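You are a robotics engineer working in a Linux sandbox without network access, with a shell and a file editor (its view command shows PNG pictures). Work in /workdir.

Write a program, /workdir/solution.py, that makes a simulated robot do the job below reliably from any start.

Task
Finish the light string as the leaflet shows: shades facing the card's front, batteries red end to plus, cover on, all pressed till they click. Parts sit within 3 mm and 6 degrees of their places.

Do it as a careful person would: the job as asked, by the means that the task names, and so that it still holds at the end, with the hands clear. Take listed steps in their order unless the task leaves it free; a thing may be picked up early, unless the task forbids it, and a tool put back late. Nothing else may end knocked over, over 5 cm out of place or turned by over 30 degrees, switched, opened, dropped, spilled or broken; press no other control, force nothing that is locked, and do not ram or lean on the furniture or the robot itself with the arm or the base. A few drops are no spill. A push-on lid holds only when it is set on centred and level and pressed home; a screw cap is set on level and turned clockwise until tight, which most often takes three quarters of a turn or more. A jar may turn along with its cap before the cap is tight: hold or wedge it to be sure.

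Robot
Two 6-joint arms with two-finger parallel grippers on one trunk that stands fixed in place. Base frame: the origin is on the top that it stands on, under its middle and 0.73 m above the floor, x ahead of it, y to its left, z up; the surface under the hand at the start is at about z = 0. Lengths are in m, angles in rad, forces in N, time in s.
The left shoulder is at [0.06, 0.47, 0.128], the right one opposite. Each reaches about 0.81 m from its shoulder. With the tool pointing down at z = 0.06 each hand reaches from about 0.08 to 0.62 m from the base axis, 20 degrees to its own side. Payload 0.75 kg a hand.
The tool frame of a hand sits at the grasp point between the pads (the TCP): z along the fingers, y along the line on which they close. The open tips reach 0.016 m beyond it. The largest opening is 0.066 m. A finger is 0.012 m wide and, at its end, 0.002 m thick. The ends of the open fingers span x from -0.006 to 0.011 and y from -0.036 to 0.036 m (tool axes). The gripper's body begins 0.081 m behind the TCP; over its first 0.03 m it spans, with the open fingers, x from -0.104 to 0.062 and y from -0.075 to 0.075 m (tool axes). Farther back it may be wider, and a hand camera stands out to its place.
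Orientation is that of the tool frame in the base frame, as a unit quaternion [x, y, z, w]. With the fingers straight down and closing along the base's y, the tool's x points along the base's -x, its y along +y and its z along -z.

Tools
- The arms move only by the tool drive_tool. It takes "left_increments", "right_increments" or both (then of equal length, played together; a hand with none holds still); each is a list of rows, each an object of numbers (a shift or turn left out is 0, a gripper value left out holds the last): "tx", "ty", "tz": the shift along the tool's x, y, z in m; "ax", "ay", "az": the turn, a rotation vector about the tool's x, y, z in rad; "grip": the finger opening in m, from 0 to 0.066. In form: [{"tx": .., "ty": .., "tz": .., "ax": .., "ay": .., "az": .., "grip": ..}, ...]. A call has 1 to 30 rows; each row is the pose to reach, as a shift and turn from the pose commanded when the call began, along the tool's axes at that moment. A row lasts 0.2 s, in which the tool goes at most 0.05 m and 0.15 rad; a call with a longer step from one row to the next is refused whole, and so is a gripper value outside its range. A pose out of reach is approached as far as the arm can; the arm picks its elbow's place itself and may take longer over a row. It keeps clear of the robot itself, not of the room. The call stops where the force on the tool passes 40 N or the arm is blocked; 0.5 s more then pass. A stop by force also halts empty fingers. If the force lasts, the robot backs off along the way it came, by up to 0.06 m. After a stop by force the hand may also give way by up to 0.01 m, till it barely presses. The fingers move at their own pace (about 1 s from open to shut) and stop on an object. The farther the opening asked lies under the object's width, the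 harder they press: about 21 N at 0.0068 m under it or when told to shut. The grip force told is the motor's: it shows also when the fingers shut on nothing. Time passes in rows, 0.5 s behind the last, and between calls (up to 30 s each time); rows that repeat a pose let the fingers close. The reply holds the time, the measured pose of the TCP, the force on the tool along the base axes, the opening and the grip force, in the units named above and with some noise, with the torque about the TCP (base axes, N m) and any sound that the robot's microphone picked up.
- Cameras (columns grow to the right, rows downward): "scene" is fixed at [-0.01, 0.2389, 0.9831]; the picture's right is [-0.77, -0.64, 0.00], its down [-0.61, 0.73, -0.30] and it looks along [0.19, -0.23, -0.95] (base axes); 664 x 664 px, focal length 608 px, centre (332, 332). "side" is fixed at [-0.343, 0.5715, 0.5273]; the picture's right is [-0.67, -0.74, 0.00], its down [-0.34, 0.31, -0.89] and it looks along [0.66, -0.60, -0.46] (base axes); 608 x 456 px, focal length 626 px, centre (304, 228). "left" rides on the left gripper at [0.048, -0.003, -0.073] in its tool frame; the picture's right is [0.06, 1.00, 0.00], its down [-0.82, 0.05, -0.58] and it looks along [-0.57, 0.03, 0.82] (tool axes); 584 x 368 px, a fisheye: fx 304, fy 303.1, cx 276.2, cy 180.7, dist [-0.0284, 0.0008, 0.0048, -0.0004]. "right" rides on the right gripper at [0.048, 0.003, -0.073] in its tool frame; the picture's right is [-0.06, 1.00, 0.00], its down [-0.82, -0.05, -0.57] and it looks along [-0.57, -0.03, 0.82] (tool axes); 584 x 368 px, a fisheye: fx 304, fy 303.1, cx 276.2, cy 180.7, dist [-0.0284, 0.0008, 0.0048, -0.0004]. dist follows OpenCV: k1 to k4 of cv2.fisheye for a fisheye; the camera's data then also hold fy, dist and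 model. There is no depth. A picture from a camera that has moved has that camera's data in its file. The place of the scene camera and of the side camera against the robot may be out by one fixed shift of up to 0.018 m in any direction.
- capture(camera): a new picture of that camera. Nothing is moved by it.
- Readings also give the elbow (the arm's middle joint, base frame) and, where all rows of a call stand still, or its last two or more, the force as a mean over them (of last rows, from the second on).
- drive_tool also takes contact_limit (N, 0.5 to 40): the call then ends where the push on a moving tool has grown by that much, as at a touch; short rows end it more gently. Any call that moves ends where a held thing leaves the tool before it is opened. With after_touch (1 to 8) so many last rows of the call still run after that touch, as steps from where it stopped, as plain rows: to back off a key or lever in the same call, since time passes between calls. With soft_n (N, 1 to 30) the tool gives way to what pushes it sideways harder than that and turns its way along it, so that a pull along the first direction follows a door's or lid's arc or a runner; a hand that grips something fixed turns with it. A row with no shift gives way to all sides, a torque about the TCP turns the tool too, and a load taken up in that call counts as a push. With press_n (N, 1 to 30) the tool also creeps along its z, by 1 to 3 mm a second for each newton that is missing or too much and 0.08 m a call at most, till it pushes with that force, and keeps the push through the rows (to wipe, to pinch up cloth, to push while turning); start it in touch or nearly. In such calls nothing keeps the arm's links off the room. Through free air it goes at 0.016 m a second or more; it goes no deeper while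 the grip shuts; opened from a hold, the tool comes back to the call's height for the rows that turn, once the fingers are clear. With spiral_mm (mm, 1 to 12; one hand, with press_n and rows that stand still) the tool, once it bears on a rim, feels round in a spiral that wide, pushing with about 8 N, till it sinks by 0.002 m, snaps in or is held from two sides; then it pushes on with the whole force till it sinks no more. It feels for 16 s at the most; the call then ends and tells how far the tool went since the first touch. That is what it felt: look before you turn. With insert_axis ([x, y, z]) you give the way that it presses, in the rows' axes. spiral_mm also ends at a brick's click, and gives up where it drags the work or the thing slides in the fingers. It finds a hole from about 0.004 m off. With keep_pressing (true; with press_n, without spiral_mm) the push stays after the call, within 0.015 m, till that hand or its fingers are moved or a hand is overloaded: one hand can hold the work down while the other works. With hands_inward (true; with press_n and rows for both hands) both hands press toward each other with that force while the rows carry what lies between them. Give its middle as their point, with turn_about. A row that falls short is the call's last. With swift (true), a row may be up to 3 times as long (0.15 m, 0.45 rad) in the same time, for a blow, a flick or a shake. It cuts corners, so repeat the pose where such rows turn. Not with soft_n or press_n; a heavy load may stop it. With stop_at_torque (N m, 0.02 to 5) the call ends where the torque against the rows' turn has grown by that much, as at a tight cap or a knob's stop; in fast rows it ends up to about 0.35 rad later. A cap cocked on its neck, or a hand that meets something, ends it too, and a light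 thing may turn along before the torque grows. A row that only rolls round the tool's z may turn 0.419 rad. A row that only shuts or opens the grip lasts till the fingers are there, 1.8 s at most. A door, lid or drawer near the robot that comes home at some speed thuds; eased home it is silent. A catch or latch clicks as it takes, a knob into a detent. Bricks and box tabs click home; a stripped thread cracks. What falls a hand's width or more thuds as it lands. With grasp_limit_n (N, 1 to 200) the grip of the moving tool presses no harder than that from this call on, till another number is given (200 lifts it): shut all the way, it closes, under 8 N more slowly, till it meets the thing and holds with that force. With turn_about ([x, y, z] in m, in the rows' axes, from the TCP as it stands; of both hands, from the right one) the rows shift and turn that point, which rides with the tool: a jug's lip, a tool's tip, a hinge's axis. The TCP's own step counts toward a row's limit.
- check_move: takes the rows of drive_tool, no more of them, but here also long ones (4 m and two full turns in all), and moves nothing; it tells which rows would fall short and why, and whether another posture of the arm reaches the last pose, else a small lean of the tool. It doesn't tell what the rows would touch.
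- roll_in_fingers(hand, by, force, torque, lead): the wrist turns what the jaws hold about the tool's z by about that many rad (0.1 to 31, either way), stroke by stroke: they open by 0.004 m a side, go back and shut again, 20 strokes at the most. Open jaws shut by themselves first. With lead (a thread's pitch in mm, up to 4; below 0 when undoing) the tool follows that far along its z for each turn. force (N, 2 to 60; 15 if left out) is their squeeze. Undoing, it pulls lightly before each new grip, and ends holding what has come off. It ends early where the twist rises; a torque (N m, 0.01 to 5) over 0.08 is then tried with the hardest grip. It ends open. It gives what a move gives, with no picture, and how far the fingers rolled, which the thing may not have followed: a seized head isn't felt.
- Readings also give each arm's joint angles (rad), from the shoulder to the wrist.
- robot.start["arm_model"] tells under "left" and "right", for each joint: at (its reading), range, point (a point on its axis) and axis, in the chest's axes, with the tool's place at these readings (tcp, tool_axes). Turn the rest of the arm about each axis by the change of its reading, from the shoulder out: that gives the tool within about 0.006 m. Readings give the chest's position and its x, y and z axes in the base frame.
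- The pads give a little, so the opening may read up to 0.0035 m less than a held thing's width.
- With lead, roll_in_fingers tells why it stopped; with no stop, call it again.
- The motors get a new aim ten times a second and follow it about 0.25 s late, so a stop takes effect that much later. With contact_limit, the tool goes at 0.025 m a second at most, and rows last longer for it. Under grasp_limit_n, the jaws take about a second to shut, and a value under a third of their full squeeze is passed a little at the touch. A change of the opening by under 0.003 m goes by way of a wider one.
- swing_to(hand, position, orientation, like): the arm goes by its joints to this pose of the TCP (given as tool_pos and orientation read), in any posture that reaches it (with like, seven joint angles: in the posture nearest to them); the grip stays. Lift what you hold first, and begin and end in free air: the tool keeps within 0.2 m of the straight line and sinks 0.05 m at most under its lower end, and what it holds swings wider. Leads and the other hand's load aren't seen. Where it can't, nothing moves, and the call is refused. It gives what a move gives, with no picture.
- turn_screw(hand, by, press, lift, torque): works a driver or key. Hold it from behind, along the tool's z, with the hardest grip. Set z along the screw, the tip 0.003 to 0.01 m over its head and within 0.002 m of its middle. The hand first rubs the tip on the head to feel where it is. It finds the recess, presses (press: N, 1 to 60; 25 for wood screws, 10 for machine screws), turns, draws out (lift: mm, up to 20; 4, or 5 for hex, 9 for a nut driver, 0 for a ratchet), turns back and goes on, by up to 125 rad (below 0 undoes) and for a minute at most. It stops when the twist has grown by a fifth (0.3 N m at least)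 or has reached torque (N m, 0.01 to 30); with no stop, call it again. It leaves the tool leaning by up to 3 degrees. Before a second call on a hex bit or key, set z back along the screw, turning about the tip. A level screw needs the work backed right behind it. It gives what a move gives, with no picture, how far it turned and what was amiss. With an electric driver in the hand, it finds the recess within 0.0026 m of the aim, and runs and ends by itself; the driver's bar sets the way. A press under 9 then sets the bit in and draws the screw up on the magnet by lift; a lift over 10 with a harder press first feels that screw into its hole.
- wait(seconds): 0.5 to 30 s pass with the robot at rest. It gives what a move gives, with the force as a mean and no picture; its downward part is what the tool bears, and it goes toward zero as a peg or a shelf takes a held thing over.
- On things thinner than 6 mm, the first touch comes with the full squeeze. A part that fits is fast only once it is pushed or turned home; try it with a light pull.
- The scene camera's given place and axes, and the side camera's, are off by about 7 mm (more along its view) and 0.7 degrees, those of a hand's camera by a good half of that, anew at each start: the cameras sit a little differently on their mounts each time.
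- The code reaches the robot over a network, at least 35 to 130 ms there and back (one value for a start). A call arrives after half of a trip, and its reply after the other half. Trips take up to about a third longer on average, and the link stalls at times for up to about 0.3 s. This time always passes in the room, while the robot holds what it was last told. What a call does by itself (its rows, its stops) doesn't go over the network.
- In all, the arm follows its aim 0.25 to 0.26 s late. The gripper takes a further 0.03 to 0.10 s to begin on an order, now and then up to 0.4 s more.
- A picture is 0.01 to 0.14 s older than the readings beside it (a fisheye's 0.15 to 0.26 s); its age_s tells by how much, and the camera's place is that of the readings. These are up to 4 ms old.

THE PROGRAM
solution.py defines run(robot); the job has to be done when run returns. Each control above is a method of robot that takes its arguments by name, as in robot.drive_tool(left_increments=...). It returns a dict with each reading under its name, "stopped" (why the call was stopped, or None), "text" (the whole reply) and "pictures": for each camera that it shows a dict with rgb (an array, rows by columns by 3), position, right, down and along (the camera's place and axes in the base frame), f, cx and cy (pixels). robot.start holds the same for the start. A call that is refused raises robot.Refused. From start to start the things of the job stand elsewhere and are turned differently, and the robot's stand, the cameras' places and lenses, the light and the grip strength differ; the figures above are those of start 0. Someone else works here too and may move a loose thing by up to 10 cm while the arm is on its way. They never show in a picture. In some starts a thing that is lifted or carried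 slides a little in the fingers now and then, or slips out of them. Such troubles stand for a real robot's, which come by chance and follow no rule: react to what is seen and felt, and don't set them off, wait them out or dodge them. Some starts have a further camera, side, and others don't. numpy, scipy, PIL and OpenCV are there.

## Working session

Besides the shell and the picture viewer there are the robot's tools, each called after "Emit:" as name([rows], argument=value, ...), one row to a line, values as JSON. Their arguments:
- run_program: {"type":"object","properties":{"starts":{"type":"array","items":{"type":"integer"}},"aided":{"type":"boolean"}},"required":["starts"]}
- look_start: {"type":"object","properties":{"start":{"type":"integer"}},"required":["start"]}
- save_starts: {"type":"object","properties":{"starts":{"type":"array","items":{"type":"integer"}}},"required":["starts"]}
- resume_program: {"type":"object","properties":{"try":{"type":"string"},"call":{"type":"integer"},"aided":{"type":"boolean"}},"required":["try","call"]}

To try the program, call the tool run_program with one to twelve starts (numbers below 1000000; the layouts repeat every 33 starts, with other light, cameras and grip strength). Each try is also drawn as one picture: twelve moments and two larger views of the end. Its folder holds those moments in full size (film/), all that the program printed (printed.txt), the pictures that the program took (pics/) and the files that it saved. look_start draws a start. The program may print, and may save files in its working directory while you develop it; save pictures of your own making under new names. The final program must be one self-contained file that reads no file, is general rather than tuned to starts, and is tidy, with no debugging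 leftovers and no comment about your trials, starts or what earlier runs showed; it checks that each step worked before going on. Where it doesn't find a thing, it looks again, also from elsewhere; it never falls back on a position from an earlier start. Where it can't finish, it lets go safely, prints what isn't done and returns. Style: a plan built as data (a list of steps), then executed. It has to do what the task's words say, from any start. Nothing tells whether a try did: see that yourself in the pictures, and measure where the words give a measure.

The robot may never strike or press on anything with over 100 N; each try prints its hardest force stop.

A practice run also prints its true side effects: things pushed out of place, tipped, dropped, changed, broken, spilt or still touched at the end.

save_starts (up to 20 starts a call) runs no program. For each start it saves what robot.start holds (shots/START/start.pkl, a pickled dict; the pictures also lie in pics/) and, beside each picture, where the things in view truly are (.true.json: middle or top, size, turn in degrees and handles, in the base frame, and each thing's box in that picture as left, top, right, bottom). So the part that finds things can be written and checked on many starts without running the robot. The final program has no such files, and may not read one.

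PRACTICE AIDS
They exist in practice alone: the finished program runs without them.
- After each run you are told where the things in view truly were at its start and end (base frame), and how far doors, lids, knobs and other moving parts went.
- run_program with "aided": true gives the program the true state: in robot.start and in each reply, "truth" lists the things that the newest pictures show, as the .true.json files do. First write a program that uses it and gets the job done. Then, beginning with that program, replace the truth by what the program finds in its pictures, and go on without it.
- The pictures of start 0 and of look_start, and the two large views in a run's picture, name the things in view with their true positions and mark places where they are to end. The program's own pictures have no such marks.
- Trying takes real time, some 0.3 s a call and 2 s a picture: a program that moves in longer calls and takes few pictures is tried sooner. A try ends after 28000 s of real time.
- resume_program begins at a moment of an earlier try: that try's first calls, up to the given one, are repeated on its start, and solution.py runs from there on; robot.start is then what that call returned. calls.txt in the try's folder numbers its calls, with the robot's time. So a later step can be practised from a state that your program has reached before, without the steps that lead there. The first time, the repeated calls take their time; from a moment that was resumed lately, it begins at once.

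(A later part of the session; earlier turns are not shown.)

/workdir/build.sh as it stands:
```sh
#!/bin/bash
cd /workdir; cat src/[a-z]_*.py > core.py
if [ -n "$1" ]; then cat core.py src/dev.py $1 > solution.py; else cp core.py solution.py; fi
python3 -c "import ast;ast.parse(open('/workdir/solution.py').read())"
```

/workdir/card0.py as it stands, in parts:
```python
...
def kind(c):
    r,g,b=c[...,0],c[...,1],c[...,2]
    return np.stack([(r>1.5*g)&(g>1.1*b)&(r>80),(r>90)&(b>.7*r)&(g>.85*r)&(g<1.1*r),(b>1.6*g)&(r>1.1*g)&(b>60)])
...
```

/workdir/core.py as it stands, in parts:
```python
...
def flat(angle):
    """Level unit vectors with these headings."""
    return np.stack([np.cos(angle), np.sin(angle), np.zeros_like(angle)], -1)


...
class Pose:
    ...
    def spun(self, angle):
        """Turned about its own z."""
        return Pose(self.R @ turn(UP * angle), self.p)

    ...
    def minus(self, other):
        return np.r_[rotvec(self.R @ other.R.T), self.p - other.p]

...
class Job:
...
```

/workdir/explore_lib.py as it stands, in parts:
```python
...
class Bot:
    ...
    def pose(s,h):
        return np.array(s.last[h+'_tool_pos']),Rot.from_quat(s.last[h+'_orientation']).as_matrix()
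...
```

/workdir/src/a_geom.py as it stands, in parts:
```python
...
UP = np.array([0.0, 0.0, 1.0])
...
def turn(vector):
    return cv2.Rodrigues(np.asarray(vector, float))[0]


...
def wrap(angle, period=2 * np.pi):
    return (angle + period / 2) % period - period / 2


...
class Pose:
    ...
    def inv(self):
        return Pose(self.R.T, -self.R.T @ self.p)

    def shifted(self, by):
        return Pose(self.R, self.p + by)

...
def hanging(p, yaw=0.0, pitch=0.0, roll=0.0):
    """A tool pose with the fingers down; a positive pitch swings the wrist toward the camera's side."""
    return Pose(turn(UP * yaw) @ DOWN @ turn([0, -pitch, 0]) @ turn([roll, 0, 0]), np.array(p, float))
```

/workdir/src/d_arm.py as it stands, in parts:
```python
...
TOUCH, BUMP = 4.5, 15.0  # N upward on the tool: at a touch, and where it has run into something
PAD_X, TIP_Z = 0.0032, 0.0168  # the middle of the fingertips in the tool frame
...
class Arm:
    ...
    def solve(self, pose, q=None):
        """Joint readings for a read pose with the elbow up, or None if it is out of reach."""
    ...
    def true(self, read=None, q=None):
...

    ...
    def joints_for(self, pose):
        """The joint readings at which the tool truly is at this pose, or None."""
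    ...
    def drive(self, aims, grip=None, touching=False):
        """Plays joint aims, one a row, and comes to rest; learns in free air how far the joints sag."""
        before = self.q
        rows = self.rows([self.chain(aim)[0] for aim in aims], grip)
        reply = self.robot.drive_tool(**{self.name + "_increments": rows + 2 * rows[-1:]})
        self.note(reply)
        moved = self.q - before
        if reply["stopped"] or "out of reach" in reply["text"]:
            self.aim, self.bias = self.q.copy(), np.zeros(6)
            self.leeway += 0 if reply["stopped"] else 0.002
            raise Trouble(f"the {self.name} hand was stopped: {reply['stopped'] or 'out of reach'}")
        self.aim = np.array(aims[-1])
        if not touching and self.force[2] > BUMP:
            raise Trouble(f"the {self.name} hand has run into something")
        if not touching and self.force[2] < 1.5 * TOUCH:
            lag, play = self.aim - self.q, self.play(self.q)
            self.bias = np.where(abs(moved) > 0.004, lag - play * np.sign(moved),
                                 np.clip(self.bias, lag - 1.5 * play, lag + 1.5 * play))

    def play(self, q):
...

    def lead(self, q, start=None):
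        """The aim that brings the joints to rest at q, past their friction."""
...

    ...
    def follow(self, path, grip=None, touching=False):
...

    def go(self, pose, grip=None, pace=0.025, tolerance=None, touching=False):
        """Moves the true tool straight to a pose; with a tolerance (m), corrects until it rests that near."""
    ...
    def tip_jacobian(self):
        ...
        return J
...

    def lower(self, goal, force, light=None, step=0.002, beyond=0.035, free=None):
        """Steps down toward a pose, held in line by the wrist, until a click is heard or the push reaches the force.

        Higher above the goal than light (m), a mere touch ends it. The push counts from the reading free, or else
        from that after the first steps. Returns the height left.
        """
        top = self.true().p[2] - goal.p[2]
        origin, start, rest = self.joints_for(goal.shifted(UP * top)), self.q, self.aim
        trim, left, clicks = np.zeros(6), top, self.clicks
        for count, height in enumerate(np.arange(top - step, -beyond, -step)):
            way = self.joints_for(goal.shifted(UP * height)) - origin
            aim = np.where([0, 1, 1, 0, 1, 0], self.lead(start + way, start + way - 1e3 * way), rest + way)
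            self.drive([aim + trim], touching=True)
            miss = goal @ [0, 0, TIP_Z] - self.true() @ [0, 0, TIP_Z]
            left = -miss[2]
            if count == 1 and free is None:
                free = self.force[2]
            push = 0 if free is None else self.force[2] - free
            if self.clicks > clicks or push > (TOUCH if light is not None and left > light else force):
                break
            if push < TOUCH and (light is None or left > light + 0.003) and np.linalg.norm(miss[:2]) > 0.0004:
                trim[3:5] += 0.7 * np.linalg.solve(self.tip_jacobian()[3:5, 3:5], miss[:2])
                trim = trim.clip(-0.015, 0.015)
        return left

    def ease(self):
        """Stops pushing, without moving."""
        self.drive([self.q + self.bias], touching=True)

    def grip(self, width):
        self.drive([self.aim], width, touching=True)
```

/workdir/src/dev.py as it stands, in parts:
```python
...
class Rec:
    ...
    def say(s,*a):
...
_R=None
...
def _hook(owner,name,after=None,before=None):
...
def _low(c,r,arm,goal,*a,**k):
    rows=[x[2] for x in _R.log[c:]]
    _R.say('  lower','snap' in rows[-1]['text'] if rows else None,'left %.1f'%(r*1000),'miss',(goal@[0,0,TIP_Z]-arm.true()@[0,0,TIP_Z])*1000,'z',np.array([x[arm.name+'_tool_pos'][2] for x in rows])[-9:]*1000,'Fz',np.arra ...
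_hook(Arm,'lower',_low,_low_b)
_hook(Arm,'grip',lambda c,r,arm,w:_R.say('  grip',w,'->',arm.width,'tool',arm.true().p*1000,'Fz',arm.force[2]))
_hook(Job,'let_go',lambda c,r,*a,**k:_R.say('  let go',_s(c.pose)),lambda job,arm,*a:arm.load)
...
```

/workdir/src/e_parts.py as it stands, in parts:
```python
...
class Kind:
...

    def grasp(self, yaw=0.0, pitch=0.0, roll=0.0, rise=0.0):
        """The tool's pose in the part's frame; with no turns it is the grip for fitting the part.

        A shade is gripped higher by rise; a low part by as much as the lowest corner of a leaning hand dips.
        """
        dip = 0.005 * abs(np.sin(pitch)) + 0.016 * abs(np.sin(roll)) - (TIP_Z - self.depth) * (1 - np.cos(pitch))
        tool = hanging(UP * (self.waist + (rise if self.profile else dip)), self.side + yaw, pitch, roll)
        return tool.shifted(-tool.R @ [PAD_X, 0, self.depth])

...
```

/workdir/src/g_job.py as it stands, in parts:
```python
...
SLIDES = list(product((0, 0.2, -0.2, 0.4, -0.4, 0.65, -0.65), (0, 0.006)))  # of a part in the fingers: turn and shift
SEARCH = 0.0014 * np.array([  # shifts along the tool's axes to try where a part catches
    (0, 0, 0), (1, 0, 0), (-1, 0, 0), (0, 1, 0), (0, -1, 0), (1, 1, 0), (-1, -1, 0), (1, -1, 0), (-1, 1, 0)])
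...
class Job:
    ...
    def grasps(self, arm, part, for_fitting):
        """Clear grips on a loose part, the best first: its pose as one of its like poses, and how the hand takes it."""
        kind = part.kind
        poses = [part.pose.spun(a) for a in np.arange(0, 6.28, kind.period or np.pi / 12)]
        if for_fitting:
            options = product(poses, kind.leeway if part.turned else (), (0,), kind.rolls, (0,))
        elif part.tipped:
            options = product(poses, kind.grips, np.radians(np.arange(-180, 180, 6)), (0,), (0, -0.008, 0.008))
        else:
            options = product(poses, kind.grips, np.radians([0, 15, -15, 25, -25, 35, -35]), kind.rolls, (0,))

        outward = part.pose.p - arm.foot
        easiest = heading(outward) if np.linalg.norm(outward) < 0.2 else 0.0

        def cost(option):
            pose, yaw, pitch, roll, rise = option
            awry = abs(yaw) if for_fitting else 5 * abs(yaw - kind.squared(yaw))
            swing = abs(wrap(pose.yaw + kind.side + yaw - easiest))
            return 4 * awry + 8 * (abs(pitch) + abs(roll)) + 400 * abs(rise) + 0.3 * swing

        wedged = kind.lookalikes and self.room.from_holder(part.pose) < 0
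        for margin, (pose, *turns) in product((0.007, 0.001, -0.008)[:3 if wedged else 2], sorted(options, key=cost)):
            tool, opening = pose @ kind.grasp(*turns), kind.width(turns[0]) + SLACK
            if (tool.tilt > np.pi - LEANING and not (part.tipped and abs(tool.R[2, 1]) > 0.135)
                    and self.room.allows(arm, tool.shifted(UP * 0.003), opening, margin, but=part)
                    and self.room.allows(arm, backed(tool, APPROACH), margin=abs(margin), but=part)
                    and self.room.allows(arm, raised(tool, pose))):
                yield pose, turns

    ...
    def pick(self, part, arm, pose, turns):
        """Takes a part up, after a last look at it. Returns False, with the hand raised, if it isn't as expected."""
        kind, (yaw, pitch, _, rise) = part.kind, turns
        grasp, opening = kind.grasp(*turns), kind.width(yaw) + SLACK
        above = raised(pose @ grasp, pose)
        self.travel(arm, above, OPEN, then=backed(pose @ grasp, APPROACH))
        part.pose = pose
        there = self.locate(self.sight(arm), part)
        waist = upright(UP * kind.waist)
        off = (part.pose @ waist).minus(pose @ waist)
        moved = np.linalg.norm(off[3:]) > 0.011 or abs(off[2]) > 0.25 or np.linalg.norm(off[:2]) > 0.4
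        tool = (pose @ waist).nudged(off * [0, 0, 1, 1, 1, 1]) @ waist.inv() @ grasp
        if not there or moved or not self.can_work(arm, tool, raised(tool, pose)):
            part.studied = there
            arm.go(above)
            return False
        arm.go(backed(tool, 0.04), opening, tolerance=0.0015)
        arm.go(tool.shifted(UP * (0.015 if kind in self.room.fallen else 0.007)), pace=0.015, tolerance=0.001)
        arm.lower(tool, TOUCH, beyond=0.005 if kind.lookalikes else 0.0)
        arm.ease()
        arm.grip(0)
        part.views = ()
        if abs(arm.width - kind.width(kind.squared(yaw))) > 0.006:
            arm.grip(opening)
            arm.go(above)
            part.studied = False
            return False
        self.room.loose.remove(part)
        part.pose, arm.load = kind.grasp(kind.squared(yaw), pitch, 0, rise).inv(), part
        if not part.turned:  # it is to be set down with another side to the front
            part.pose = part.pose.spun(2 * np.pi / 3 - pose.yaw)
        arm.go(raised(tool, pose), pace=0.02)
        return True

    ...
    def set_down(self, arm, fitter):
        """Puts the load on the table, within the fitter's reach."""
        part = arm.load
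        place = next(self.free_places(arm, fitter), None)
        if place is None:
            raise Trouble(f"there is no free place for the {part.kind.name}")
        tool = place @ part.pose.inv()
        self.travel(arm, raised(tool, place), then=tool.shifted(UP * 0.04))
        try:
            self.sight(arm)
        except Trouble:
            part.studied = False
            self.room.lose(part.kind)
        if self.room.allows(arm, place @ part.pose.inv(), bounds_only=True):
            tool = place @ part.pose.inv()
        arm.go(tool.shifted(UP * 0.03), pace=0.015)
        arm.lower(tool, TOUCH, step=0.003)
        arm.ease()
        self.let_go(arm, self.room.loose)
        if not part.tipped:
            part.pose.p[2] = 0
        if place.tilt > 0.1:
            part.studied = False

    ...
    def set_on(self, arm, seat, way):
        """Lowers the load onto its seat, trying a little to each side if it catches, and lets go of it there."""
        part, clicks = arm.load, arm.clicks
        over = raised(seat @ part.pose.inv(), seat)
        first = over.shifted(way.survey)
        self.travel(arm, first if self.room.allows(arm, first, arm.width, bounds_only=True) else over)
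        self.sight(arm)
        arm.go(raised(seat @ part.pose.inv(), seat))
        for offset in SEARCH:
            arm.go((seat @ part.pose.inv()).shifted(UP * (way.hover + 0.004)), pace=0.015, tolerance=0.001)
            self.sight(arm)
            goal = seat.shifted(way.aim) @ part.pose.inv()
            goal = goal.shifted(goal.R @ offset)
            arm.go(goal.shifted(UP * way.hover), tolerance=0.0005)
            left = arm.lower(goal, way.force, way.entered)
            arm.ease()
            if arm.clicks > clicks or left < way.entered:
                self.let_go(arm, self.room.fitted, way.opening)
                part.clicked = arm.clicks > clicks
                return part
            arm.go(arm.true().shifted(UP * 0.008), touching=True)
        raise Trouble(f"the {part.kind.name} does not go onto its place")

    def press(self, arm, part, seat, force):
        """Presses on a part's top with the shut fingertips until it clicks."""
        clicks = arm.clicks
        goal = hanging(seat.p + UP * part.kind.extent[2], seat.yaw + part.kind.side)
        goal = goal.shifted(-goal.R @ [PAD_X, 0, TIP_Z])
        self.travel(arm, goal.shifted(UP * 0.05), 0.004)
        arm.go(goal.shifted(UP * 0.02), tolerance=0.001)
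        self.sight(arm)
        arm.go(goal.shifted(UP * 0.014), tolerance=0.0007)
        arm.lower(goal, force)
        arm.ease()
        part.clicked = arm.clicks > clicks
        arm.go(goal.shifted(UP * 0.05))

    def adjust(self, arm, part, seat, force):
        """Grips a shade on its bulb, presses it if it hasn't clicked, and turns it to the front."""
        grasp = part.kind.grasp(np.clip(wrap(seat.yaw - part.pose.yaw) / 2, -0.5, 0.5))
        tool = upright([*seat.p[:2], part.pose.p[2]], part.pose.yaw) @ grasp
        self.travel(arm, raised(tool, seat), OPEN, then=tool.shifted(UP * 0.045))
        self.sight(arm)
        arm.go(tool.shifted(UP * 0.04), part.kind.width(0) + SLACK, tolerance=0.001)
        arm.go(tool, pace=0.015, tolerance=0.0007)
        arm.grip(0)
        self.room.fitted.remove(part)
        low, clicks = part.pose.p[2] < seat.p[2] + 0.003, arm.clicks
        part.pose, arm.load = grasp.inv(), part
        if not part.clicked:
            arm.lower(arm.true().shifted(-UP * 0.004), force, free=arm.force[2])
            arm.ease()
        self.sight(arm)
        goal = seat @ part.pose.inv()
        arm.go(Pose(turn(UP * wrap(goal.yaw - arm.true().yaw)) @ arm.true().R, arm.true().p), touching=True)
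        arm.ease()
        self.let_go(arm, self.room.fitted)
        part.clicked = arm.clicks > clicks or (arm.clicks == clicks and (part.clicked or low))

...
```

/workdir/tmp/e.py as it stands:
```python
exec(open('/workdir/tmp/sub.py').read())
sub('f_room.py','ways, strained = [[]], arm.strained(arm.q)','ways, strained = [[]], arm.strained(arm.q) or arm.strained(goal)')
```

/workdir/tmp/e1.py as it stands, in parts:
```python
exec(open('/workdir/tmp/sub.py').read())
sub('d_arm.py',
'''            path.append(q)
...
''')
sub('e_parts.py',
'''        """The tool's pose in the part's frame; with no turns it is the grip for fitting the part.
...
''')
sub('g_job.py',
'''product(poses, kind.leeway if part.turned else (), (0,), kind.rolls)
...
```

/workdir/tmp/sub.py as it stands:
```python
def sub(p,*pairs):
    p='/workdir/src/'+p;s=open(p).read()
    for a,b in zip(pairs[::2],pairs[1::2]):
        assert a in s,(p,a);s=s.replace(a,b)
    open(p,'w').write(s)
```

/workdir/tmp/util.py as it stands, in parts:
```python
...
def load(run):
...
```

```bash
cd /workdir && cat src/f_room.py
```

```text
# ---------------------------------------------------------------- the room

LEAN = 0.47  # of the leaflet
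SHEET = np.array([[0, 1, 0], [np.sin(LEAN), 0, np.cos(LEAN)]])  # its directions: to the left and up
LEAFLET_INK = [(y, 0.193) for y in (0.15, 0.05, -0.05, -0.15)] + [(0.155, 0.04), (0.055, 0.04), (-0.05, 0.07), (-0.15, 0.068)]
LEAFLET_BLANK = [(y, v) for y in (0.15, 0.05, -0.05, -0.15) for v in (0.16, 0.228, 0.105)] + [(-0.05, 0.035), (-0.15, 0.035)]
TABLE_END = 0.615  # from the card's middle to the right; a wall may stand there
TWINE = 0.037  # the radius of the ball


def match_leaflet(view, card):
    """The middle of the leaflet's lower edge, from where it is printed and where blank, and how well that matches."""
    light = brightness(view.rgb)
    ink = (light < 0.75 * cv2.morphologyEx(light, cv2.MORPH_CLOSE, np.ones((41, 41), np.uint8))).astype(np.float32)
    strokes = [np.array([(y + d, v) for y, v in marks for d in (-0.032, -0.016, 0, 0.016, 0.032)]) @ SHEET
               for marks in (LEAFLET_INK, LEAFLET_BLANK)]
    places = np.mgrid[0.07:0.3:0.004, -0.25:0.25:0.008, 0:1].reshape(3, -1).T + card.p * [1, 1, 0]
    best = (0.0, upright(places[0] * [1, 0, 0]))
    for yaw in np.radians(np.arange(-24, 25, 2)):
        inked, blank = (view.sample(view.pixels(places[:, None] + s @ turn(UP * yaw).T), ink).mean(1) for s in strokes)
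        score = inked - 1.5 * blank
        if score.max() > best[0]:
            best = (score.max(), upright(places[score.argmax()], yaw))
    return best[::-1]


def finger_points(width):
    """Points on the outside of the fingers, in the tool frame."""
    return np.array([[x, side * (width / 2 + y), TIP_Z - back] for back in np.arange(0, 0.061, 0.01) for side in (-1, 1)
                     for x in (-0.0016 - 0.168 * back, 0.0081 + 0.238 * back) for y in (0, 0.0021 + 0.305 * back)])


def body_points():
    """Points on the outside of the gripper's body, in the tool frame."""
    corners = np.array([[-0.104, 0.03], [-0.04, 0.075], [0.025, 0.075], [0.065, 0.03]])
    corners = np.vstack([corners, corners[::-1] * [1, -1]])
    ring = np.vstack([a + s * (b - a) for a, b in zip(corners, np.roll(corners, -1, 0)) for s in (0, 0.25, 0.5, 0.75)])
    return np.vstack([np.c_[ring, np.full(len(ring), z)] for z in (-0.075, -0.115)])


BODY = body_points()


@dataclass(eq=False)
class Part:
    kind: Kind
    pose: Pose
    score: float = 1.0  # how sure it is that this is such a part
    studied: bool = False  # whether a hand camera has measured its place
    turned: bool = False  # whether it is known which way it is turned
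    clicked: bool = False
    views: tuple = ()  # the last views of it where it lies

    def __post_init__(self):
        self.spotted = self.pose  # where it first seemed to be

    @property
    def tipped(self):
        return self.pose.tilt > TIPPED and bool(self.kind.profile)

    def lies_at(self, seat):
        off = seat.inv() @ self.pose
        askew = abs(wrap(off.yaw, self.kind.period)) if self.kind.lookalikes else 0
        return np.linalg.norm(off.p[:2]) < 0.003 and off.p[2] < 0.008 and max(off.tilt, askew) < 0.13

    def solid(self):
        x, y, top = self.kind.extent
        if self.tipped:
            middle = self.pose @ (UP * top / 2)
            return upright(middle), (0, 0), np.hypot(x, top / 2), middle[2] + x
        top += self.pose.p[2] + y * np.sin(self.pose.tilt)
        return (self.pose, (0, 0), x, top) if self.kind.profile else (self.pose, (x, y), 0, top)


class Room:
    """What is known of the table: the card, the leaflet, the parts, and how near a hand would come to them."""

    def __init__(self, card, leaflet):
        self.card, self.leaflet = card, leaflet
        self.loose, self.fitted, self.mistaken = [], [], []
        self.fallen = set()  # the kinds of which a part may lie anywhere, and any way up
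        self.holder = (card, (0.077, 0.207), 0, CARD_TOP + 0.002)
        mast = upright([0, 0, 0])
        self.fixtures = [self.holder, (card @ upright(BOX), (0.0265, 0.0285), 0, CARD_TOP + 0.017),
                         (mast, (0, 0), 0.05, 0.07), (mast, (0, 0), 0.025, 1.0)]
        self.fixtures += [(card @ upright(bulb), (0, 0), 0.006, CARD_TOP + 0.027) for bulb in BULBS]

    @staticmethod
    def gaps(points, solid):
        """Distances from an upright solid, given by pose, half sizes, rounding and the height of its top."""
        pose, half, radius, top = solid
        x = abs((points - pose.p) @ turn(UP * pose.yaw))[:, :2] - half
        side, over = np.linalg.norm(x.clip(0), axis=1) + x.max(1).clip(None, 0) - radius, points[:, 2] - top
        return np.where((side > 0) & (over > 0), np.hypot(side, over), np.maximum(side, over))

    def bounds(self, points):
        """Distances from the leaflet and the table's end."""
        x, y, z = (self.leaflet.inv() @ points).T
        leaflet = np.max([z * np.sin(LEAN) - x * np.cos(LEAN), abs(y) - 0.21, z - 0.265, x - 0.2], 0) - 0.005
        return np.minimum(leaflet, points[:, 1] - self.card.p[1] + TABLE_END)

    def solids(self, arm, but=None):
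        base = [(upright(arm.foot), (0, 0), radius, top) for radius, top in ((0.11, 0.02), (0.08, 0.06), (0.055, 0.25))]
        return self.fixtures + base + [part.solid() for part in self.loose + self.fitted if part is not but]

    def clearance(self, arm, q, width, but=None, bounds_only=False):
        """How near the hand, its load and the elbow come to anything at these joint readings."""
        tool = arm.true(arm.chain(q)[0], q)
        body = tool @ BODY
        points = np.vstack([body, tool @ finger_points(width)])
        if arm.load and not bounds_only:
            points = np.vstack([points, tool @ arm.load.pose @ arm.load.kind.cloud[::7]])
        bearing = arm.sense * q[0]
        elbow = arm.foot + 0.4 * UP + (0.3 * np.sin(q[1]) - 0.018) * flat(bearing)
        least = self.bounds(np.vstack([points, elbow + 0.04 * flat(bearing + np.array([-1, 1]) * np.pi / 2)])).min()
        least = min(least, body[:, 2].min())
        if bounds_only:
            return least
        return min(least, *(self.gaps(points, solid).min() for solid in self.solids(arm, but)))

    def allows(self, arm, tool, width=OPEN, margin=0.008, **options):
        q = arm.joints_for(tool)
        return q is not None and not arm.strained(q) and self.clearance(arm, q, width, **options) > margin

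    def without_fitted(self, view, kind):
        """A view in which the fitted parts of a kind are hidden."""
        view = copy(view)
        view.clear = view.clear.copy()
        for part in self.fitted:
            if part.kind is kind:
                view.hide(part.pose @ kind.cloud)
        return view

    def sightings(self, view, kind, middle, half, least):
        """Parts of this kind that a view seems to show in a square of the table; on the card only after a fall."""
        fallen = kind in self.fallen
        spots = spot(view, kind, kind.marks, middle, half)
        if fallen and kind.stray:
            spots += spot(view, kind, kind.stray, middle, half)
        return [Part(kind, pose, score) for score, pose in spots
                if score > least and self.on_table(pose)
                and (fallen or (pose.p[0] > -0.01 and self.from_holder(pose) > -0.005))]

    def on_table(self, pose):
        return pose.p[0] > -0.08 and pose.p[1] < self.card.p[1] + TABLE_END and self.bounds(pose.p[None])[0] > -0.02

    def find_twine(self, view, middle, half):
        """Adds the ball of twine to what the hands keep clear of, if a view shows it. Returns whether it does."""
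        points, colour, seen = view.from_above([*middle[:2], TWINE], half, 0.002)
        tan = binary_fill_holes(binary_opening(is_tan(colour) & seen, np.ones((3, 3))))
        _, labels, stats, _ = cv2.connectedComponentsWithStats(tan.astype(np.uint8))
        areas = stats[:, cv2.CC_STAT_AREA] * 0.002 ** 2
        for label in np.flatnonzero((areas > 0.85 * np.pi * TWINE ** 2) & (areas < 2.2 * np.pi * TWINE ** 2)):
            patch = points[labels == label] * [1, 1, 0]
            short, long = 2 * np.sqrt(np.linalg.eigvalsh(np.cov(patch[:, :2].T)))
            pose = upright(patch.mean(0))
            oval = areas[label] > 0.85 * np.pi * short * long and long < 1.8 * short
            if oval and self.on_table(pose) and self.from_holder(pose) > TWINE:
                self.fixtures.append((pose, (0, 0), TWINE + 0.003, 2 * TWINE + 0.003))
                return True
        return False

    def from_holder(self, pose):
        """The level distance from the card's holder; below 0 over it."""
        return self.gaps(pose.p[None] * [1, 1, 0], self.holder)[0]

    def floors(self, pose):
        """The heights on which a fallen part may rest there."""
        return (0.0,) if self.from_holder(pose) > 0.035 else (0.0, CARD_TOP, 2 * CARD_TOP)

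    def lose(self, kind):
        """Notes that a part of this kind has fallen."""
        self.fallen.add(kind)
        self.mistaken = []

    def count(self, kind):
        return sum(part.kind is kind for part in self.loose + self.fitted)

    def lacks(self, kind):
        """Whether a part of this kind has to be sought: no loose one is known, or a fallen one isn't."""
        return all(part.kind is not kind for part in self.loose) or (kind in self.fallen and self.count(kind) < kind.count)

    def take_stock(self, view, middle, half):
        """Adds the parts that a view shows and that aren't known yet."""
        view.hide(self.leaflet @ (np.mgrid[-0.22:0.23:0.04, 0:0.31:0.03].reshape(2, -1).T @ SHEET))
        seen = [part for kind in KINDS for part in self.sightings(self.without_fitted(view, kind), kind, middle, half, 0.45)]
        for part in sorted(seen, key=lambda part: -part.score):
            missing = self.count(part.kind) < part.kind.count
            taken = self.loose + [other for other in self.mistaken if other.kind is part.kind]
            if missing and all(np.linalg.norm((other.pose.p - part.pose.p)[:2]) > 0.025 for other in taken):
                self.loose.append(part)

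    def routes(self, arm, goal, width):
        """Joint readings along clear ways to the goal: straight, or by way of a free place to turn."""
        need = min(0.012, *(self.clearance(arm, q, width) - 0.002 for q in (arm.q, goal)))
        ways, strained = [[]], arm.strained(arm.q) or arm.strained(goal)
        bearings = arm.sense * np.array([(arm.q[0] + goal[0]) / 2, arm.q[0], goal[0]])
        for bearing, radius in product(bearings, (0.3, 0.24, 0.38)):
            ways.append(hanging(arm.foot + radius * flat(bearing) + 0.14 * UP, bearing))
        for way in ways:
            stops = [arm.q, goal]
            if way:
                hub = arm.joints_for(way)
                if hub is None:
                    continue
                stops[1:1] = [np.r_[hub[:5], q[5]] for q in stops]
            legs = [arm.path(a, b) for a, b in zip(stops, stops[1:])]
            if all(legs) and all((strained or not arm.strained(q)) and self.clearance(arm, q, width) > need
                                 for leg in legs for q in leg):
                yield [arm.q] + [q for leg in legs for q in leg[1:]]
```

```bash
cd /workdir && python3 - <<'E'
exec(open('/workdir/tmp/sub.py').read())
s=open('src/d_arm.py').read()
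a=s.index('    def lower(self');b=s.index('    def grip(self')
s=s[:a]+'''    def lower(self, goal, force, light=None, step=0.002, beyond=0.035, free=None):
        """Steps down toward a pose, held in line by the wrist, until a click is heard or the push reaches the force.

        Higher above the goal than light (m), a mere touch ends it. The push counts from the reading free, or else
        from that after the first steps. Then the hand stops pushing, without rising. Returns the height left.
        """
        height = left = self.true().p[2] - goal.p[2]
        origin, start, rest = self.joints_for(goal.shifted(UP * height)), self.q, self.aim
        trim, lag, clicks, astray = np.zeros(6), self.aim - self.q, self.clicks, False
        for count in range(90):
            height -= 0 if astray and count % 3 else step
            if height < -beyond:
                break
            way = self.joints_for(goal.shifted(UP * height)) - origin
            aim = np.where([0, 1, 1, 0, 1, 0], self.lead(start + way, start + way - 1e3 * way), rest + way)
            self.drive([aim + trim], touching=True)
            miss = goal @ [0, 0, TIP_Z] - self.true() @ [0, 0, TIP_Z]
            left, aside = -miss[2], np.linalg.norm(miss[:2])
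            if count == 1 and free is None:
                free = self.force[2]
            push = 0 if free is None else self.force[2] - free
            if self.clicks > clicks or push > (TOUCH if light and left > light else force):
                break
            if push < TOUCH / 3:
                lag = self.aim - self.q
            steering = push < TOUCH and (not light or left > light + 0.003)
            astray = steering and light and aside > 0.001
            if steering and aside > 0.0004:
                trim[3:5] += 0.7 * np.linalg.solve(self.tip_jacobian()[3:5, 3:5], miss[:2])
                trim = trim.clip(-0.03, 0.03)
        self.drive([self.q + lag], touching=True)
        return left

    def nudge(self, step):
        """Turns some joints back, past their friction, while the others stay just as they are held."""
        past = self.aim + 2 * self.play(self.q) * np.sign(step)
        shares = np.linspace(0, 1, 4 + int(abs(step).max() / 0.13))[1:]
        self.drive([past + share * step for share in shares], touching=True)

    def lift(self, height):
        """Raises the fingertips by the shoulder and the wrist alone, as the elbow's friction would throw them aside."""
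        step = np.zeros(6)
        step[[1, 4]] = np.linalg.lstsq(self.tip_jacobian()[3:, [1, 4]], UP * height, rcond=None)[0]
        self.nudge(step)

    def roll(self, angle):
        """Turns the hanging hand about the vertical by its last joint alone."""
        self.nudge(np.eye(6)[5] * -self.sense * angle)

    def ease(self):
        self.drive([self.q + self.bias], touching=True)

'''+s[b:]
open('src/d_arm.py','w').write(s)
sub('d_arm.py','''        before = self.q
        rows =''','''        before, aimed = self.q, self.aim
        rows =''','''            self.bias = np.where(abs(moved) > 0.004, lag - play * np.sign(moved),
                                 np.clip(self.bias, lag - 1.5 * play, lag + 1.5 * play))''','''            self.bias = np.where(moved * np.sign(self.aim - aimed) > 0.004, lag - play * np.sign(moved),
                                 np.clip(self.bias, lag - 1.5 * play, lag + 1.5 * play))''')
sub('e_parts.py','''roll=0.0, rise=0.0):''','''roll=0.0, along=0.0):''',
'''        A shade is gripped higher by rise; a low part by as much as the lowest corner of a leaning hand dips.''',
'''        It may be shifted along the part's axis. A low part is gripped higher by as much as a leaning hand dips.''',
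'''        tool = hanging(UP * (self.waist + (rise if self.profile else dip)), self.side + yaw, pitch, roll)''',
'''        place = [0, 0, self.waist + along] if self.profile else [0, along, self.waist + dip]
        tool = hanging(place, self.side + yaw, pitch, roll)''')
sub('f_room.py','''    clicked: bool = False
''','''    clicked: bool = False
    misses: int = 0  # how often the fingers shut on something else where it lies
''')
sub('g_job.py',
'''SEARCH = ''','''REGRIPS = (0, 0.006, -0.006, 0.012, -0.012)  # shifts along a part, to get between the pegs of its rack
SEARCH = ''',
'''        if for_fitting:
            options = product(poses, kind.leeway if part.turned else (), (0,), kind.rolls, (0,))''',
'''        along = REGRIPS[part.misses % len(REGRIPS)] if kind.rest else 0
        if for_fitting:
            options = product(poses, kind.leeway if part.turned else (), (0,), kind.rolls, (along,))''',
'''kind.rolls, (0,))

        outward''','''kind.rolls, (along,))
        outward''',
'''pose, yaw, pitch, roll, rise = option''','''pose, yaw, pitch, roll, shift = option''','400 * abs(rise)','400 * abs(shift)',
'''(yaw, pitch, _, rise) = part.kind''','''(yaw, pitch, _, along) = part.kind''','pitch, 0, rise).inv()','pitch, 0, along).inv()',
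'''else 0.0)
        arm.ease()
''','''else 0.0)
''','''            arm.go(above)
            part.studied = False
            return False
        self.room.loose.remove(part)
''','''            arm.go(above)
            part.studied, part.misses = False, part.misses + 1
            return False
        self.room.loose.remove(part)
        part.misses = 0
''','''step=0.003)
        arm.ease()
''','''step=0.003)
''','''way.entered)
            arm.ease()
''','''way.entered)
''','''            arm.go(arm.true().shifted(UP * 0.008), touching=True)
''','''            arm.lift(max(way.hover - left, 0.005))
''','''        arm.lower(goal, force)
        arm.ease()
''','''        arm.lower(goal, force)
''','''free=arm.force[2])
            arm.ease()
''','''free=arm.force[2])
''','''        goal = seat @ part.pose.inv()
        arm.go(Pose(turn(UP * wrap(goal.yaw - arm.true().yaw)) @ arm.true().R, arm.true().p), touching=True)
        arm.ease()
''','''        arm.roll(wrap((seat @ part.pose.inv()).yaw - arm.true().yaw))
''')
E
grep -n "def hanging" -A12 src/a_geom.py; grep -n "def yaw" -A6 src/a_geom.py; grep -n "touching" src/*.py; cat exp/lose.py | head -50
```

```text
100:def hanging(p, yaw=0.0, pitch=0.0, roll=0.0):
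101-    """A tool pose with the fingers down; a positive pitch swings the wrist toward the camera's side."""
102-    return Pose(turn(UP * yaw) @ DOWN @ turn([0, -pitch, 0]) @ turn([roll, 0, 0]), np.array(p, float))
103-
104-
88:    def yaw(self):
89-        return heading(self.R[:, 1]) - np.pi / 2
90-
91-    @property
92-    def tilt(self):
93-        return np.arccos(np.clip(self.R[2, 2], -1, 1))
94-
src/d_arm.py:197:    def drive(self, aims, grip=None, touching=False):
src/d_arm.py:209:        if not touching and self.force[2] > BUMP:
src/d_arm.py:211:        if not touching and self.force[2] < 1.5 * TOUCH:
src/d_arm.py:238:    def follow(self, path, grip=None, touching=False):
src/d_arm.py:241:            self.drive([self.lead(b, a) for a, b in zip(part, part[1:])], grip, touching)
src/d_arm.py:243:    def go(self, pose, grip=None, pace=0.025, tolerance=None, touching=False):
src/d_arm.py:249:        self.follow(path, grip, touching)
src/d_arm.py:288:            self.drive([aim + trim], touching=True)
src/d_arm.py:303:        self.drive([self.q + lag], touching=True)
src/d_arm.py:310:        self.drive([past + share * step for share in shares], touching=True)
src/d_arm.py:323:        self.drive([self.q + self.bias], touching=True)
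src/d_arm.py:326:        self.drive([self.aim], width, touching=True)
_rng=np.random.default_rng()
_due={}
_fit=Job.fit
_armed=set()
def _arm(job,kind,place,way):
    if tuple(place) not in _armed:
        _armed.add(tuple(place));_due.clear()
        if _rng.random()<.6: _due[kind]=int(_rng.integers(2,24))
    return _fit(job,kind,place,way)
PLAN[1:]=[(n,_arm,a) for n,_,a in PLAN[1:]]
_drive=Arm.drive
def _lossy(arm,aims,grip=None,touching=False):
    k=arm.load and arm.load.kind
    if k in _due and grip is None and not touching:
        if _due[k]<=len(aims):
            _drive(arm,aims[:max(_due.pop(k),1)]);p=arm.true().p
            _drive(arm,[arm.aim],min(arm.width+.007,OPEN),True);_drive(arm,[arm.aim],0,True)
            raise Trouble(f'FORCED drop at {(p*1000).round()}')
        _due[k]-=len(aims)
    return _drive(arm,aims,grip,touching)
Arm.drive=_lossy
```

```bash
cd /workdir && python3 - <<'E'
exec(open('/workdir/tmp/sub.py').read())
sub('d_arm.py','def follow(self, path, grip=None, touching=False):','def follow(self, path, grip=None):','zip(part, part[1:])], grip, touching)','zip(part, part[1:])], grip)',
'tolerance=None, touching=False):','tolerance=None):','self.follow(path, grip, touching)','self.follow(path, grip)')
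sub('dev.py',"_hook(Arm,'grip',","_hook(Arm,'lift',lambda c,r,arm,h:_R.say('  lift %.1f'%(h*1000),'went',(arm.true()@[0,0,.025]-c)*1000,'F',arm.force),lambda arm,h:arm.true()@[0,0,.025])\n_hook(Arm,'roll',lambda c,r,arm,a:_R.say('  roll %.1f'%np.degrees(a),'went',arm.true().minus(c)*1000),lambda arm,a:arm.true())\n_hook(Arm,'grip',",
"'snap' in rows[-1]['text'] if rows else None","any('snap' in x['text'] for x in rows)")
E
cat > exp/catch.py <<'E'
_rng=np.random.default_rng()
_S=SEARCH.copy()
_seton=Job.set_on
def _catchy(job,arm,seat,way):
    global SEARCH
    SEARCH=np.vstack([0.003*flat(_rng.uniform(0,6.28,2)),_S])
    if arm.load.kind.face and _rng.random()<.5: seat=seat.spun(_rng.choice([-.25,.25]))
    return _seton(job,arm,seat,way)
Job.set_on=_catchy
E
./build.sh exp/catch.py; cat tmp/sum.py
```

```text
import sys,glob,re,collections
for run in sorted(g for a in sys.argv[1:] for g in glob.glob(f'/workdir/runs/{a}*')):
    L=open(run+'/trace.txt').read().split('\n')
    heard=collections.Counter(re.findall(r"heard: ([^']*)",'\n'.join(L)))
    other=[l[:170] for l in L if ('##' in l and 'done:' not in l) or (("['" in l or '["' in l) and 'heard' not in l and 'stock' not in l)]
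    steps=[];cur=[]
    for l in L:
        if 'SET_ON' in l: cur=['']
        if '  lower' in l and cur: cur.append(('T' if 'True' in l else 'f')+re.search(r'left (-?[\d.]+)',l)[1].split('.')[0])
        if 'SET_DOWN' in l: cur=[]
        if 'ADJUST' in l and cur: cur.append('ADJ')
        if 'PRESS' in l and cur: cur.append('P')
        if '## done' in l and cur: steps.append(','.join(cur[1:]));cur=[]
    print(run.split('/')[-1],dict(heard),'stage',sum('SET_DOWN' in l for l in L),'search',sum('SEARCH' in l for l in L),'twine',sum('twine' in l for l in L),[l.split('True')[1] for l in L if 'twine True' in l],'|',' '.join(steps))
    for o in other[:14]: print('     ',o)
```

Emit:
run_program(starts=[2028,2029,2042,2002,2015,2025,2014,2041], aided=true)

```text
start 2028: the program ran to its end; ended at 1115 s after 957 calls; force stops 0; side effects: none; picture: runs/030_start2028/film.png
truly, at the start (base frame, m): pumpkin shade middle [0.031, 0.274, 0.02], turned 153.0 degrees; ghost shade middle [0.056, -0.142, 0.022], turned -145.0 degrees; cauldron shade middle [0.14, 0.344, 0.017], turned 129.0 degrees; pumpkin shade middle [0.332, -0.295, 0.02], turned -94.0 degrees; ghost shade middle [0.273, 0.317, 0.022], turned -92.0 degrees; cauldron shade middle [0.121, 0.209, 0.017], turned -85.0 degrees; battery middle [0.236, -0.238, 0.011], turned -91.0 degrees; battery middle [0.277, -0.237, 0.011], turned -90.0 degrees; battery cover middle [0.076, -0.25, 0.011], turned -110.0 degrees; light string card middle [0.225, 0.04, 0.024], turned -90.0 degrees; leaflet middle [0.436, 0.11, 0.133], turned -88.0 degrees; ball of twine middle [0.227, 0.506, 0.036], turned -93.0 degrees
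truly, at the end (base frame, m): pumpkin shade middle [0.203, 0.2, 0.036], turned -88.0 degrees; ghost shade middle [0.203, 0.016, 0.038], turned -90.0 degrees; cauldron shade middle [0.203, 0.108, 0.033], turned -170.0 degrees; pumpkin shade middle [0.247, 0.062, 0.036], turned -94.0 degrees; ghost shade middle [0.247, 0.154, 0.038], turned -90.0 degrees; cauldron shade middle [0.247, -0.03, 0.033], turned -85.0 degrees; battery middle [0.239, -0.098, 0.022], turned -90.0 degrees; battery middle [0.209, -0.098, 0.021], turned -91.0 degrees; battery cover middle [0.224, -0.098, 0.034], turned 90.0 degrees; ball of twine middle [0.227, 0.506, 0.036], turned -93.0 degrees; leaflet middle [0.436, 0.11, 0.133], turned -88.0 degrees
calls 958 pics 76 cpu 24

start 2029: the program ran to its end; ended at 1390 s after 1224 calls; force stops 0; side effects: none; picture: runs/030_start2029/film.png
truly, at the start (base frame, m): pumpkin shade middle [0.115, 0.281, 0.02], turned -105.0 degrees; ghost shade middle [0.174, -0.201, 0.022], turned -79.0 degrees; cauldron shade middle [0.223, 0.364, 0.017], turned -98.0 degrees; pumpkin shade middle [0.419, -0.332, 0.02], turned -111.0 degrees; ghost shade middle [0.306, 0.355, 0.022], turned -98.0 degrees; cauldron shade middle [0.213, 0.288, 0.017], turned 76.0 degrees; battery middle [0.287, -0.237, 0.011], turned -90.0 degrees; battery middle [0.327, -0.237, 0.011], turned -90.0 degrees; battery cover middle [0.17, -0.353, 0.011], turned -51.0 degrees; light string card middle [0.275, 0.04, 0.024], turned -90.0 degrees; leaflet middle [0.603, 0.024, 0.133], turned -86.0 degrees; ball of twine middle [0.256, 0.488, 0.036], turned -81.0 degrees
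truly, at the end (base frame, m): pumpkin shade middle [0.253, 0.2, 0.036], turned -90.0 degrees; ghost shade middle [0.253, 0.016, 0.038], turned -93.0 degrees; cauldron shade middle [0.253, 0.108, 0.033], turned -69.0 degrees; pumpkin shade middle [0.297, 0.062, 0.036], turned -90.0 degrees; ghost shade middle [0.297, 0.154, 0.038], turned -90.0 degrees; cauldron shade middle [0.297, -0.03, 0.033], turned 76.0 degrees; battery middle [0.29, -0.098, 0.021], turned -91.0 degrees; battery middle [0.26, -0.098, 0.021], turned -90.0 degrees; battery cover middle [0.275, -0.098, 0.034], turned -90.0 degrees; ball of twine middle [0.256, 0.488, 0.036], turned -81.0 degrees
[752] fit a cauldron on bulb 6: the left hand does not reach [ 0.3 -0.1  0.1]
calls 1225 pics 103 cpu 29

start 2042: the program ran to its end; ended at 1320 s after 1168 calls; force stops 0; side effects: none; picture: runs/030_start2042/film.png
truly, at the start (base frame, m): pumpkin shade middle [0.159, 0.231, 0.02], turned -69.0 degrees; ghost shade middle [0.154, -0.227, 0.022], turned -135.0 degrees; cauldron shade middle [0.197, 0.3, 0.017], turned -79.0 degrees; pumpkin shade middle [0.272, -0.387, 0.02], turned -90.0 degrees; ghost shade middle [0.256, 0.293, 0.022], turned -77.0 degrees; cauldron shade middle [0.319, 0.248, 0.017], turned -87.0 degrees; battery middle [0.287, -0.287, 0.011], turned -90.0 degrees; battery middle [0.329, -0.296, 0.011], turned -88.0 degrees; battery cover middle [0.106, -0.331, 0.011], turned -92.0 degrees; leaflet middle [0.534, 0.079, 0.133], turned -100.0 degrees; light string card middle [0.275, -0.01, 0.024], turned -90.0 degrees; ball of twine middle [0.212, 0.409, 0.036], turned -108.0 degrees
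truly, at the end (base frame, m): pumpkin shade middle [0.253, 0.15, 0.036], turned -90.0 degrees; ghost shade middle [0.253, -0.034, 0.038], turned -90.0 degrees; cauldron shade middle [0.253, 0.058, 0.033], turned -79.0 degrees; pumpkin shade middle [0.297, 0.012, 0.036], turned -90.0 degrees; ghost shade middle [0.297, 0.104, 0.038], turned -91.0 degrees; cauldron shade middle [0.297, -0.08, 0.033], turned -87.0 degrees; battery middle [0.29, -0.148, 0.021], turned -90.0 degrees; battery middle [0.26, -0.148, 0.022], turned -91.0 degrees; battery cover middle [0.275, -0.148, 0.034], turned 90.0 degrees; ball of twine middle [0.212, 0.409, 0.036], turned -108.0 degrees
calls 1169 pics 91 cpu 26

start 2002: the program ran to its end; ended at 1233 s after 1062 calls; force stops 0; side effects: none; picture: runs/030_start2002/film.png
truly, at the start (base frame, m): pumpkin shade middle [0.125, 0.313, 0.02], turned 42.0 degrees; ghost shade middle [0.119, -0.175, 0.022], turned -86.0 degrees; cauldron shade middle [0.221, 0.278, 0.017], turned -87.0 degrees; pumpkin shade middle [0.287, -0.308, 0.02], turned -118.0 degrees; ghost shade middle [0.402, 0.354, 0.022], turned -29.0 degrees; cauldron shade middle [0.384, 0.277, 0.017], turned -120.0 degrees; battery middle [0.287, -0.237, 0.011], turned -90.0 degrees; battery middle [0.329, -0.233, 0.011], turned -92.0 degrees; battery cover middle [0.137, -0.317, 0.011], turned -145.0 degrees; light string card middle [0.275, 0.04, 0.024], turned -90.0 degrees; leaflet middle [0.559, -0.03, 0.133], turned -96.0 degrees; ball of twine middle [0.286, 0.501, 0.036], turned -75.0 degrees
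truly, at the end (base frame, m): pumpkin shade middle [0.253, 0.2, 0.036], turned -90.0 degrees; ghost shade middle [0.253, 0.016, 0.038], turned -90.0 degrees; cauldron shade middle [0.253, 0.108, 0.033], turned -28.0 degrees; pumpkin shade middle [0.297, 0.062, 0.036], turned -93.0 degrees; ghost shade middle [0.297, 0.154, 0.038], turned -90.0 degrees; cauldron shade middle [0.297, -0.03, 0.033], turned -121.0 degrees; battery middle [0.29, -0.098, 0.022], turned -90.0 degrees; battery middle [0.26, -0.098, 0.022], turned -90.0 degrees; battery cover middle [0.275, -0.098, 0.034], turned 90.0 degrees; ball of twine middle [0.286, 0.501, 0.036], turned -75.0 degrees
calls 1063 pics 81 cpu 24

start 2015: the program ran to its end; ended at 1141 s after 1020 calls; force stops 0; side effects: none; picture: runs/030_start2015/film.png
truly, at the start (base frame, m): pumpkin shade middle [0.109, 0.184, 0.02], turned -67.0 degrees; ghost shade middle [0.177, -0.17, 0.022], turned -92.0 degrees; cauldron shade middle [0.144, 0.299, 0.017], turned -124.0 degrees; pumpkin shade middle [0.385, -0.305, 0.02], turned -139.0 degrees; ghost shade middle [0.347, 0.28, 0.022], turned -68.0 degrees; cauldron shade middle [0.409, 0.266, 0.017], turned -99.0 degrees; battery middle [0.287, -0.287, 0.011], turned -90.0 degrees; battery middle [0.326, -0.282, 0.011], turned -90.0 degrees; battery cover middle [0.17, -0.382, 0.011], turned -90.0 degrees; light string card middle [0.275, -0.01, 0.024], turned -90.0 degrees; ball of twine middle [0.296, 0.409, 0.036], turned -95.0 degrees; leaflet middle [0.607, -0.002, 0.133], turned -89.0 degrees
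truly, at the end (base frame, m): pumpkin shade middle [0.253, 0.15, 0.036], turned -89.0 degrees; ghost shade middle [0.253, -0.034, 0.038], turned -90.0 degrees; cauldron shade middle [0.253, 0.058, 0.033], turned -64.0 degrees; pumpkin shade middle [0.297, 0.012, 0.036], turned -90.0 degrees; ghost shade middle [0.297, 0.104, 0.038], turned -90.0 degrees; cauldron shade middle [0.297, -0.08, 0.033], turned -100.0 degrees; battery middle [0.29, -0.148, 0.021], turned -91.0 degrees; battery middle [0.26, -0.148, 0.021], turned -91.0 degrees; battery cover middle [0.275, -0.148, 0.034], turned 90.0 degrees; ball of twine middle [0.296, 0.409, 0.036], turned -95.0 degrees
[874] fit the cover: the right hand was stopped: out of reach
calls 1021 pics 80 cpu 28

start 2025: the program ran to its end; ended at 1344 s after 1137 calls; force stops 0; side effects: none; picture: runs/030_start2025/film.png
truly, at the start (base frame, m): pumpkin shade middle [0.047, 0.198, 0.02], turned -69.0 degrees; ghost shade middle [0.038, -0.175, 0.022], turned 172.0 degrees; cauldron shade middle [0.297, 0.294, 0.017], turned -97.0 degrees; pumpkin shade middle [0.206, -0.352, 0.02], turned -101.0 degrees; ghost shade middle [0.191, 0.412, 0.022], turned 45.0 degrees; cauldron shade middle [0.35, 0.224, 0.017], turned -74.0 degrees; battery middle [0.237, -0.237, 0.011], turned -90.0 degrees; battery middle [0.277, -0.237, 0.011], turned -90.0 degrees; battery cover middle [0.11, -0.336, 0.011], turned -102.0 degrees; leaflet middle [0.508, 0.091, 0.133], turned -90.0 degrees; ball of twine middle [0.208, 0.502, 0.036], turned -110.0 degrees; light string card middle [0.225, 0.04, 0.024], turned -90.0 degrees
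truly, at the end (base frame, m): pumpkin shade middle [0.204, 0.2, 0.036], turned -94.0 degrees; ghost shade middle [0.204, 0.016, 0.038], turned -89.0 degrees; cauldron shade middle [0.204, 0.108, 0.033], turned -96.0 degrees; pumpkin shade middle [0.248, 0.062, 0.036], turned -89.0 degrees; ghost shade middle [0.248, 0.154, 0.038], turned -93.0 degrees; cauldron shade middle [0.248, -0.03, 0.033], turned -119.0 degrees; battery middle [0.241, -0.098, 0.022], turned -90.0 degrees; battery middle [0.211, -0.098, 0.022], turned -90.0 degrees; battery cover middle [0.226, -0.098, 0.034], turned -90.0 degrees; ball of twine middle [0.208, 0.502, 0.036], turned -110.0 degrees; leaflet middle [0.508, 0.091, 0.133], turned -90.0 degrees
calls 1138 pics 100 cpu 32

start 2014: the program ran to its end; ended at 1204 s after 1016 calls; force stops 0; side effects: none; picture: runs/030_start2014/film.png
truly, at the start (base frame, m): pumpkin shade middle [0.146, 0.265, 0.02], turned -43.0 degrees; ghost shade middle [0.21, -0.197, 0.022], turned -134.0 degrees; cauldron shade middle [0.178, 0.36, 0.017], turned -145.0 degrees; pumpkin shade middle [0.307, -0.328, 0.02], turned -58.0 degrees; ghost shade middle [0.319, 0.348, 0.022], turned 9.0 degrees; cauldron shade middle [0.413, 0.227, 0.017], turned 30.0 degrees; battery middle [0.287, -0.237, 0.011], turned -90.0 degrees; battery middle [0.327, -0.237, 0.011], turned -90.0 degrees; battery cover middle [0.177, -0.312, 0.011], turned -90.0 degrees; light string card middle [0.275, 0.04, 0.024], turned -90.0 degrees; leaflet middle [0.541, -0.091, 0.133], turned -97.0 degrees; ball of twine middle [0.249, 0.487, 0.036], turned -96.0 degrees
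truly, at the end (base frame, m): pumpkin shade middle [0.254, 0.2, 0.036], turned -90.0 degrees; ghost shade middle [0.254, 0.016, 0.038], turned -90.0 degrees; cauldron shade middle [0.254, 0.108, 0.033], turned -100.0 degrees; pumpkin shade middle [0.298, 0.062, 0.036], turned -89.0 degrees; ghost shade middle [0.298, 0.154, 0.038], turned -90.0 degrees; cauldron shade middle [0.298, -0.03, 0.033], turned 32.0 degrees; battery middle [0.291, -0.098, 0.021], turned -91.0 degrees; battery middle [0.261, -0.098, 0.021], turned -91.0 degrees; battery cover middle [0.276, -0.098, 0.034], turned 90.0 degrees; ball of twine middle [0.249, 0.487, 0.036], turned -96.0 degrees; leaflet middle [0.541, -0.091, 0.133], turned -97.0 degrees
calls 1017 pics 86 cpu 27

start 2041: the program ran to its end; ended at 1107 s after 973 calls; force stops 0; side effects: none; picture: runs/030_start2041/film.png
truly, at the start (base frame, m): pumpkin shade middle [0.095, 0.216, 0.02], turned 41.0 degrees; ghost shade middle [0.137, -0.212, 0.022], turned -91.0 degrees; cauldron shade middle [0.151, 0.292, 0.017], turned -122.0 degrees; pumpkin shade middle [0.278, -0.412, 0.02], turned -102.0 degrees; ghost shade middle [0.241, 0.325, 0.022], turned -35.0 degrees; cauldron shade middle [0.367, 0.241, 0.017], turned -137.0 degrees; battery middle [0.287, -0.287, 0.011], turned -90.0 degrees; battery middle [0.327, -0.287, 0.011], turned -90.0 degrees; battery cover middle [0.196, -0.385, 0.011], turned -92.0 degrees; leaflet middle [0.522, -0.137, 0.133], turned -71.0 degrees; light string card middle [0.275, -0.01, 0.024], turned -90.0 degrees; ball of twine middle [0.29, 0.426, 0.036], turned -84.0 degrees
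truly, at the end (base frame, m): pumpkin shade middle [0.253, 0.149, 0.036], turned -90.0 degrees; ghost shade middle [0.252, -0.035, 0.038], turned -90.0 degrees; cauldron shade middle [0.252, 0.057, 0.033], turned -61.0 degrees; pumpkin shade middle [0.296, 0.011, 0.036], turned -90.0 degrees; ghost shade middle [0.296, 0.103, 0.038], turned -91.0 degrees; cauldron shade middle [0.296, -0.081, 0.033], turned -136.0 degrees; battery middle [0.289, -0.149, 0.021], turned -90.0 degrees; battery middle [0.26, -0.149, 0.021], turned -90.0 degrees; battery cover middle [0.274, -0.149, 0.034], turned 89.0 degrees; ball of twine middle [0.29, 0.426, 0.036], turned -84.0 degrees; leaflet middle [0.522, -0.137, 0.133], turned -71.0 degrees
calls 974 pics 84 cpu 26
```

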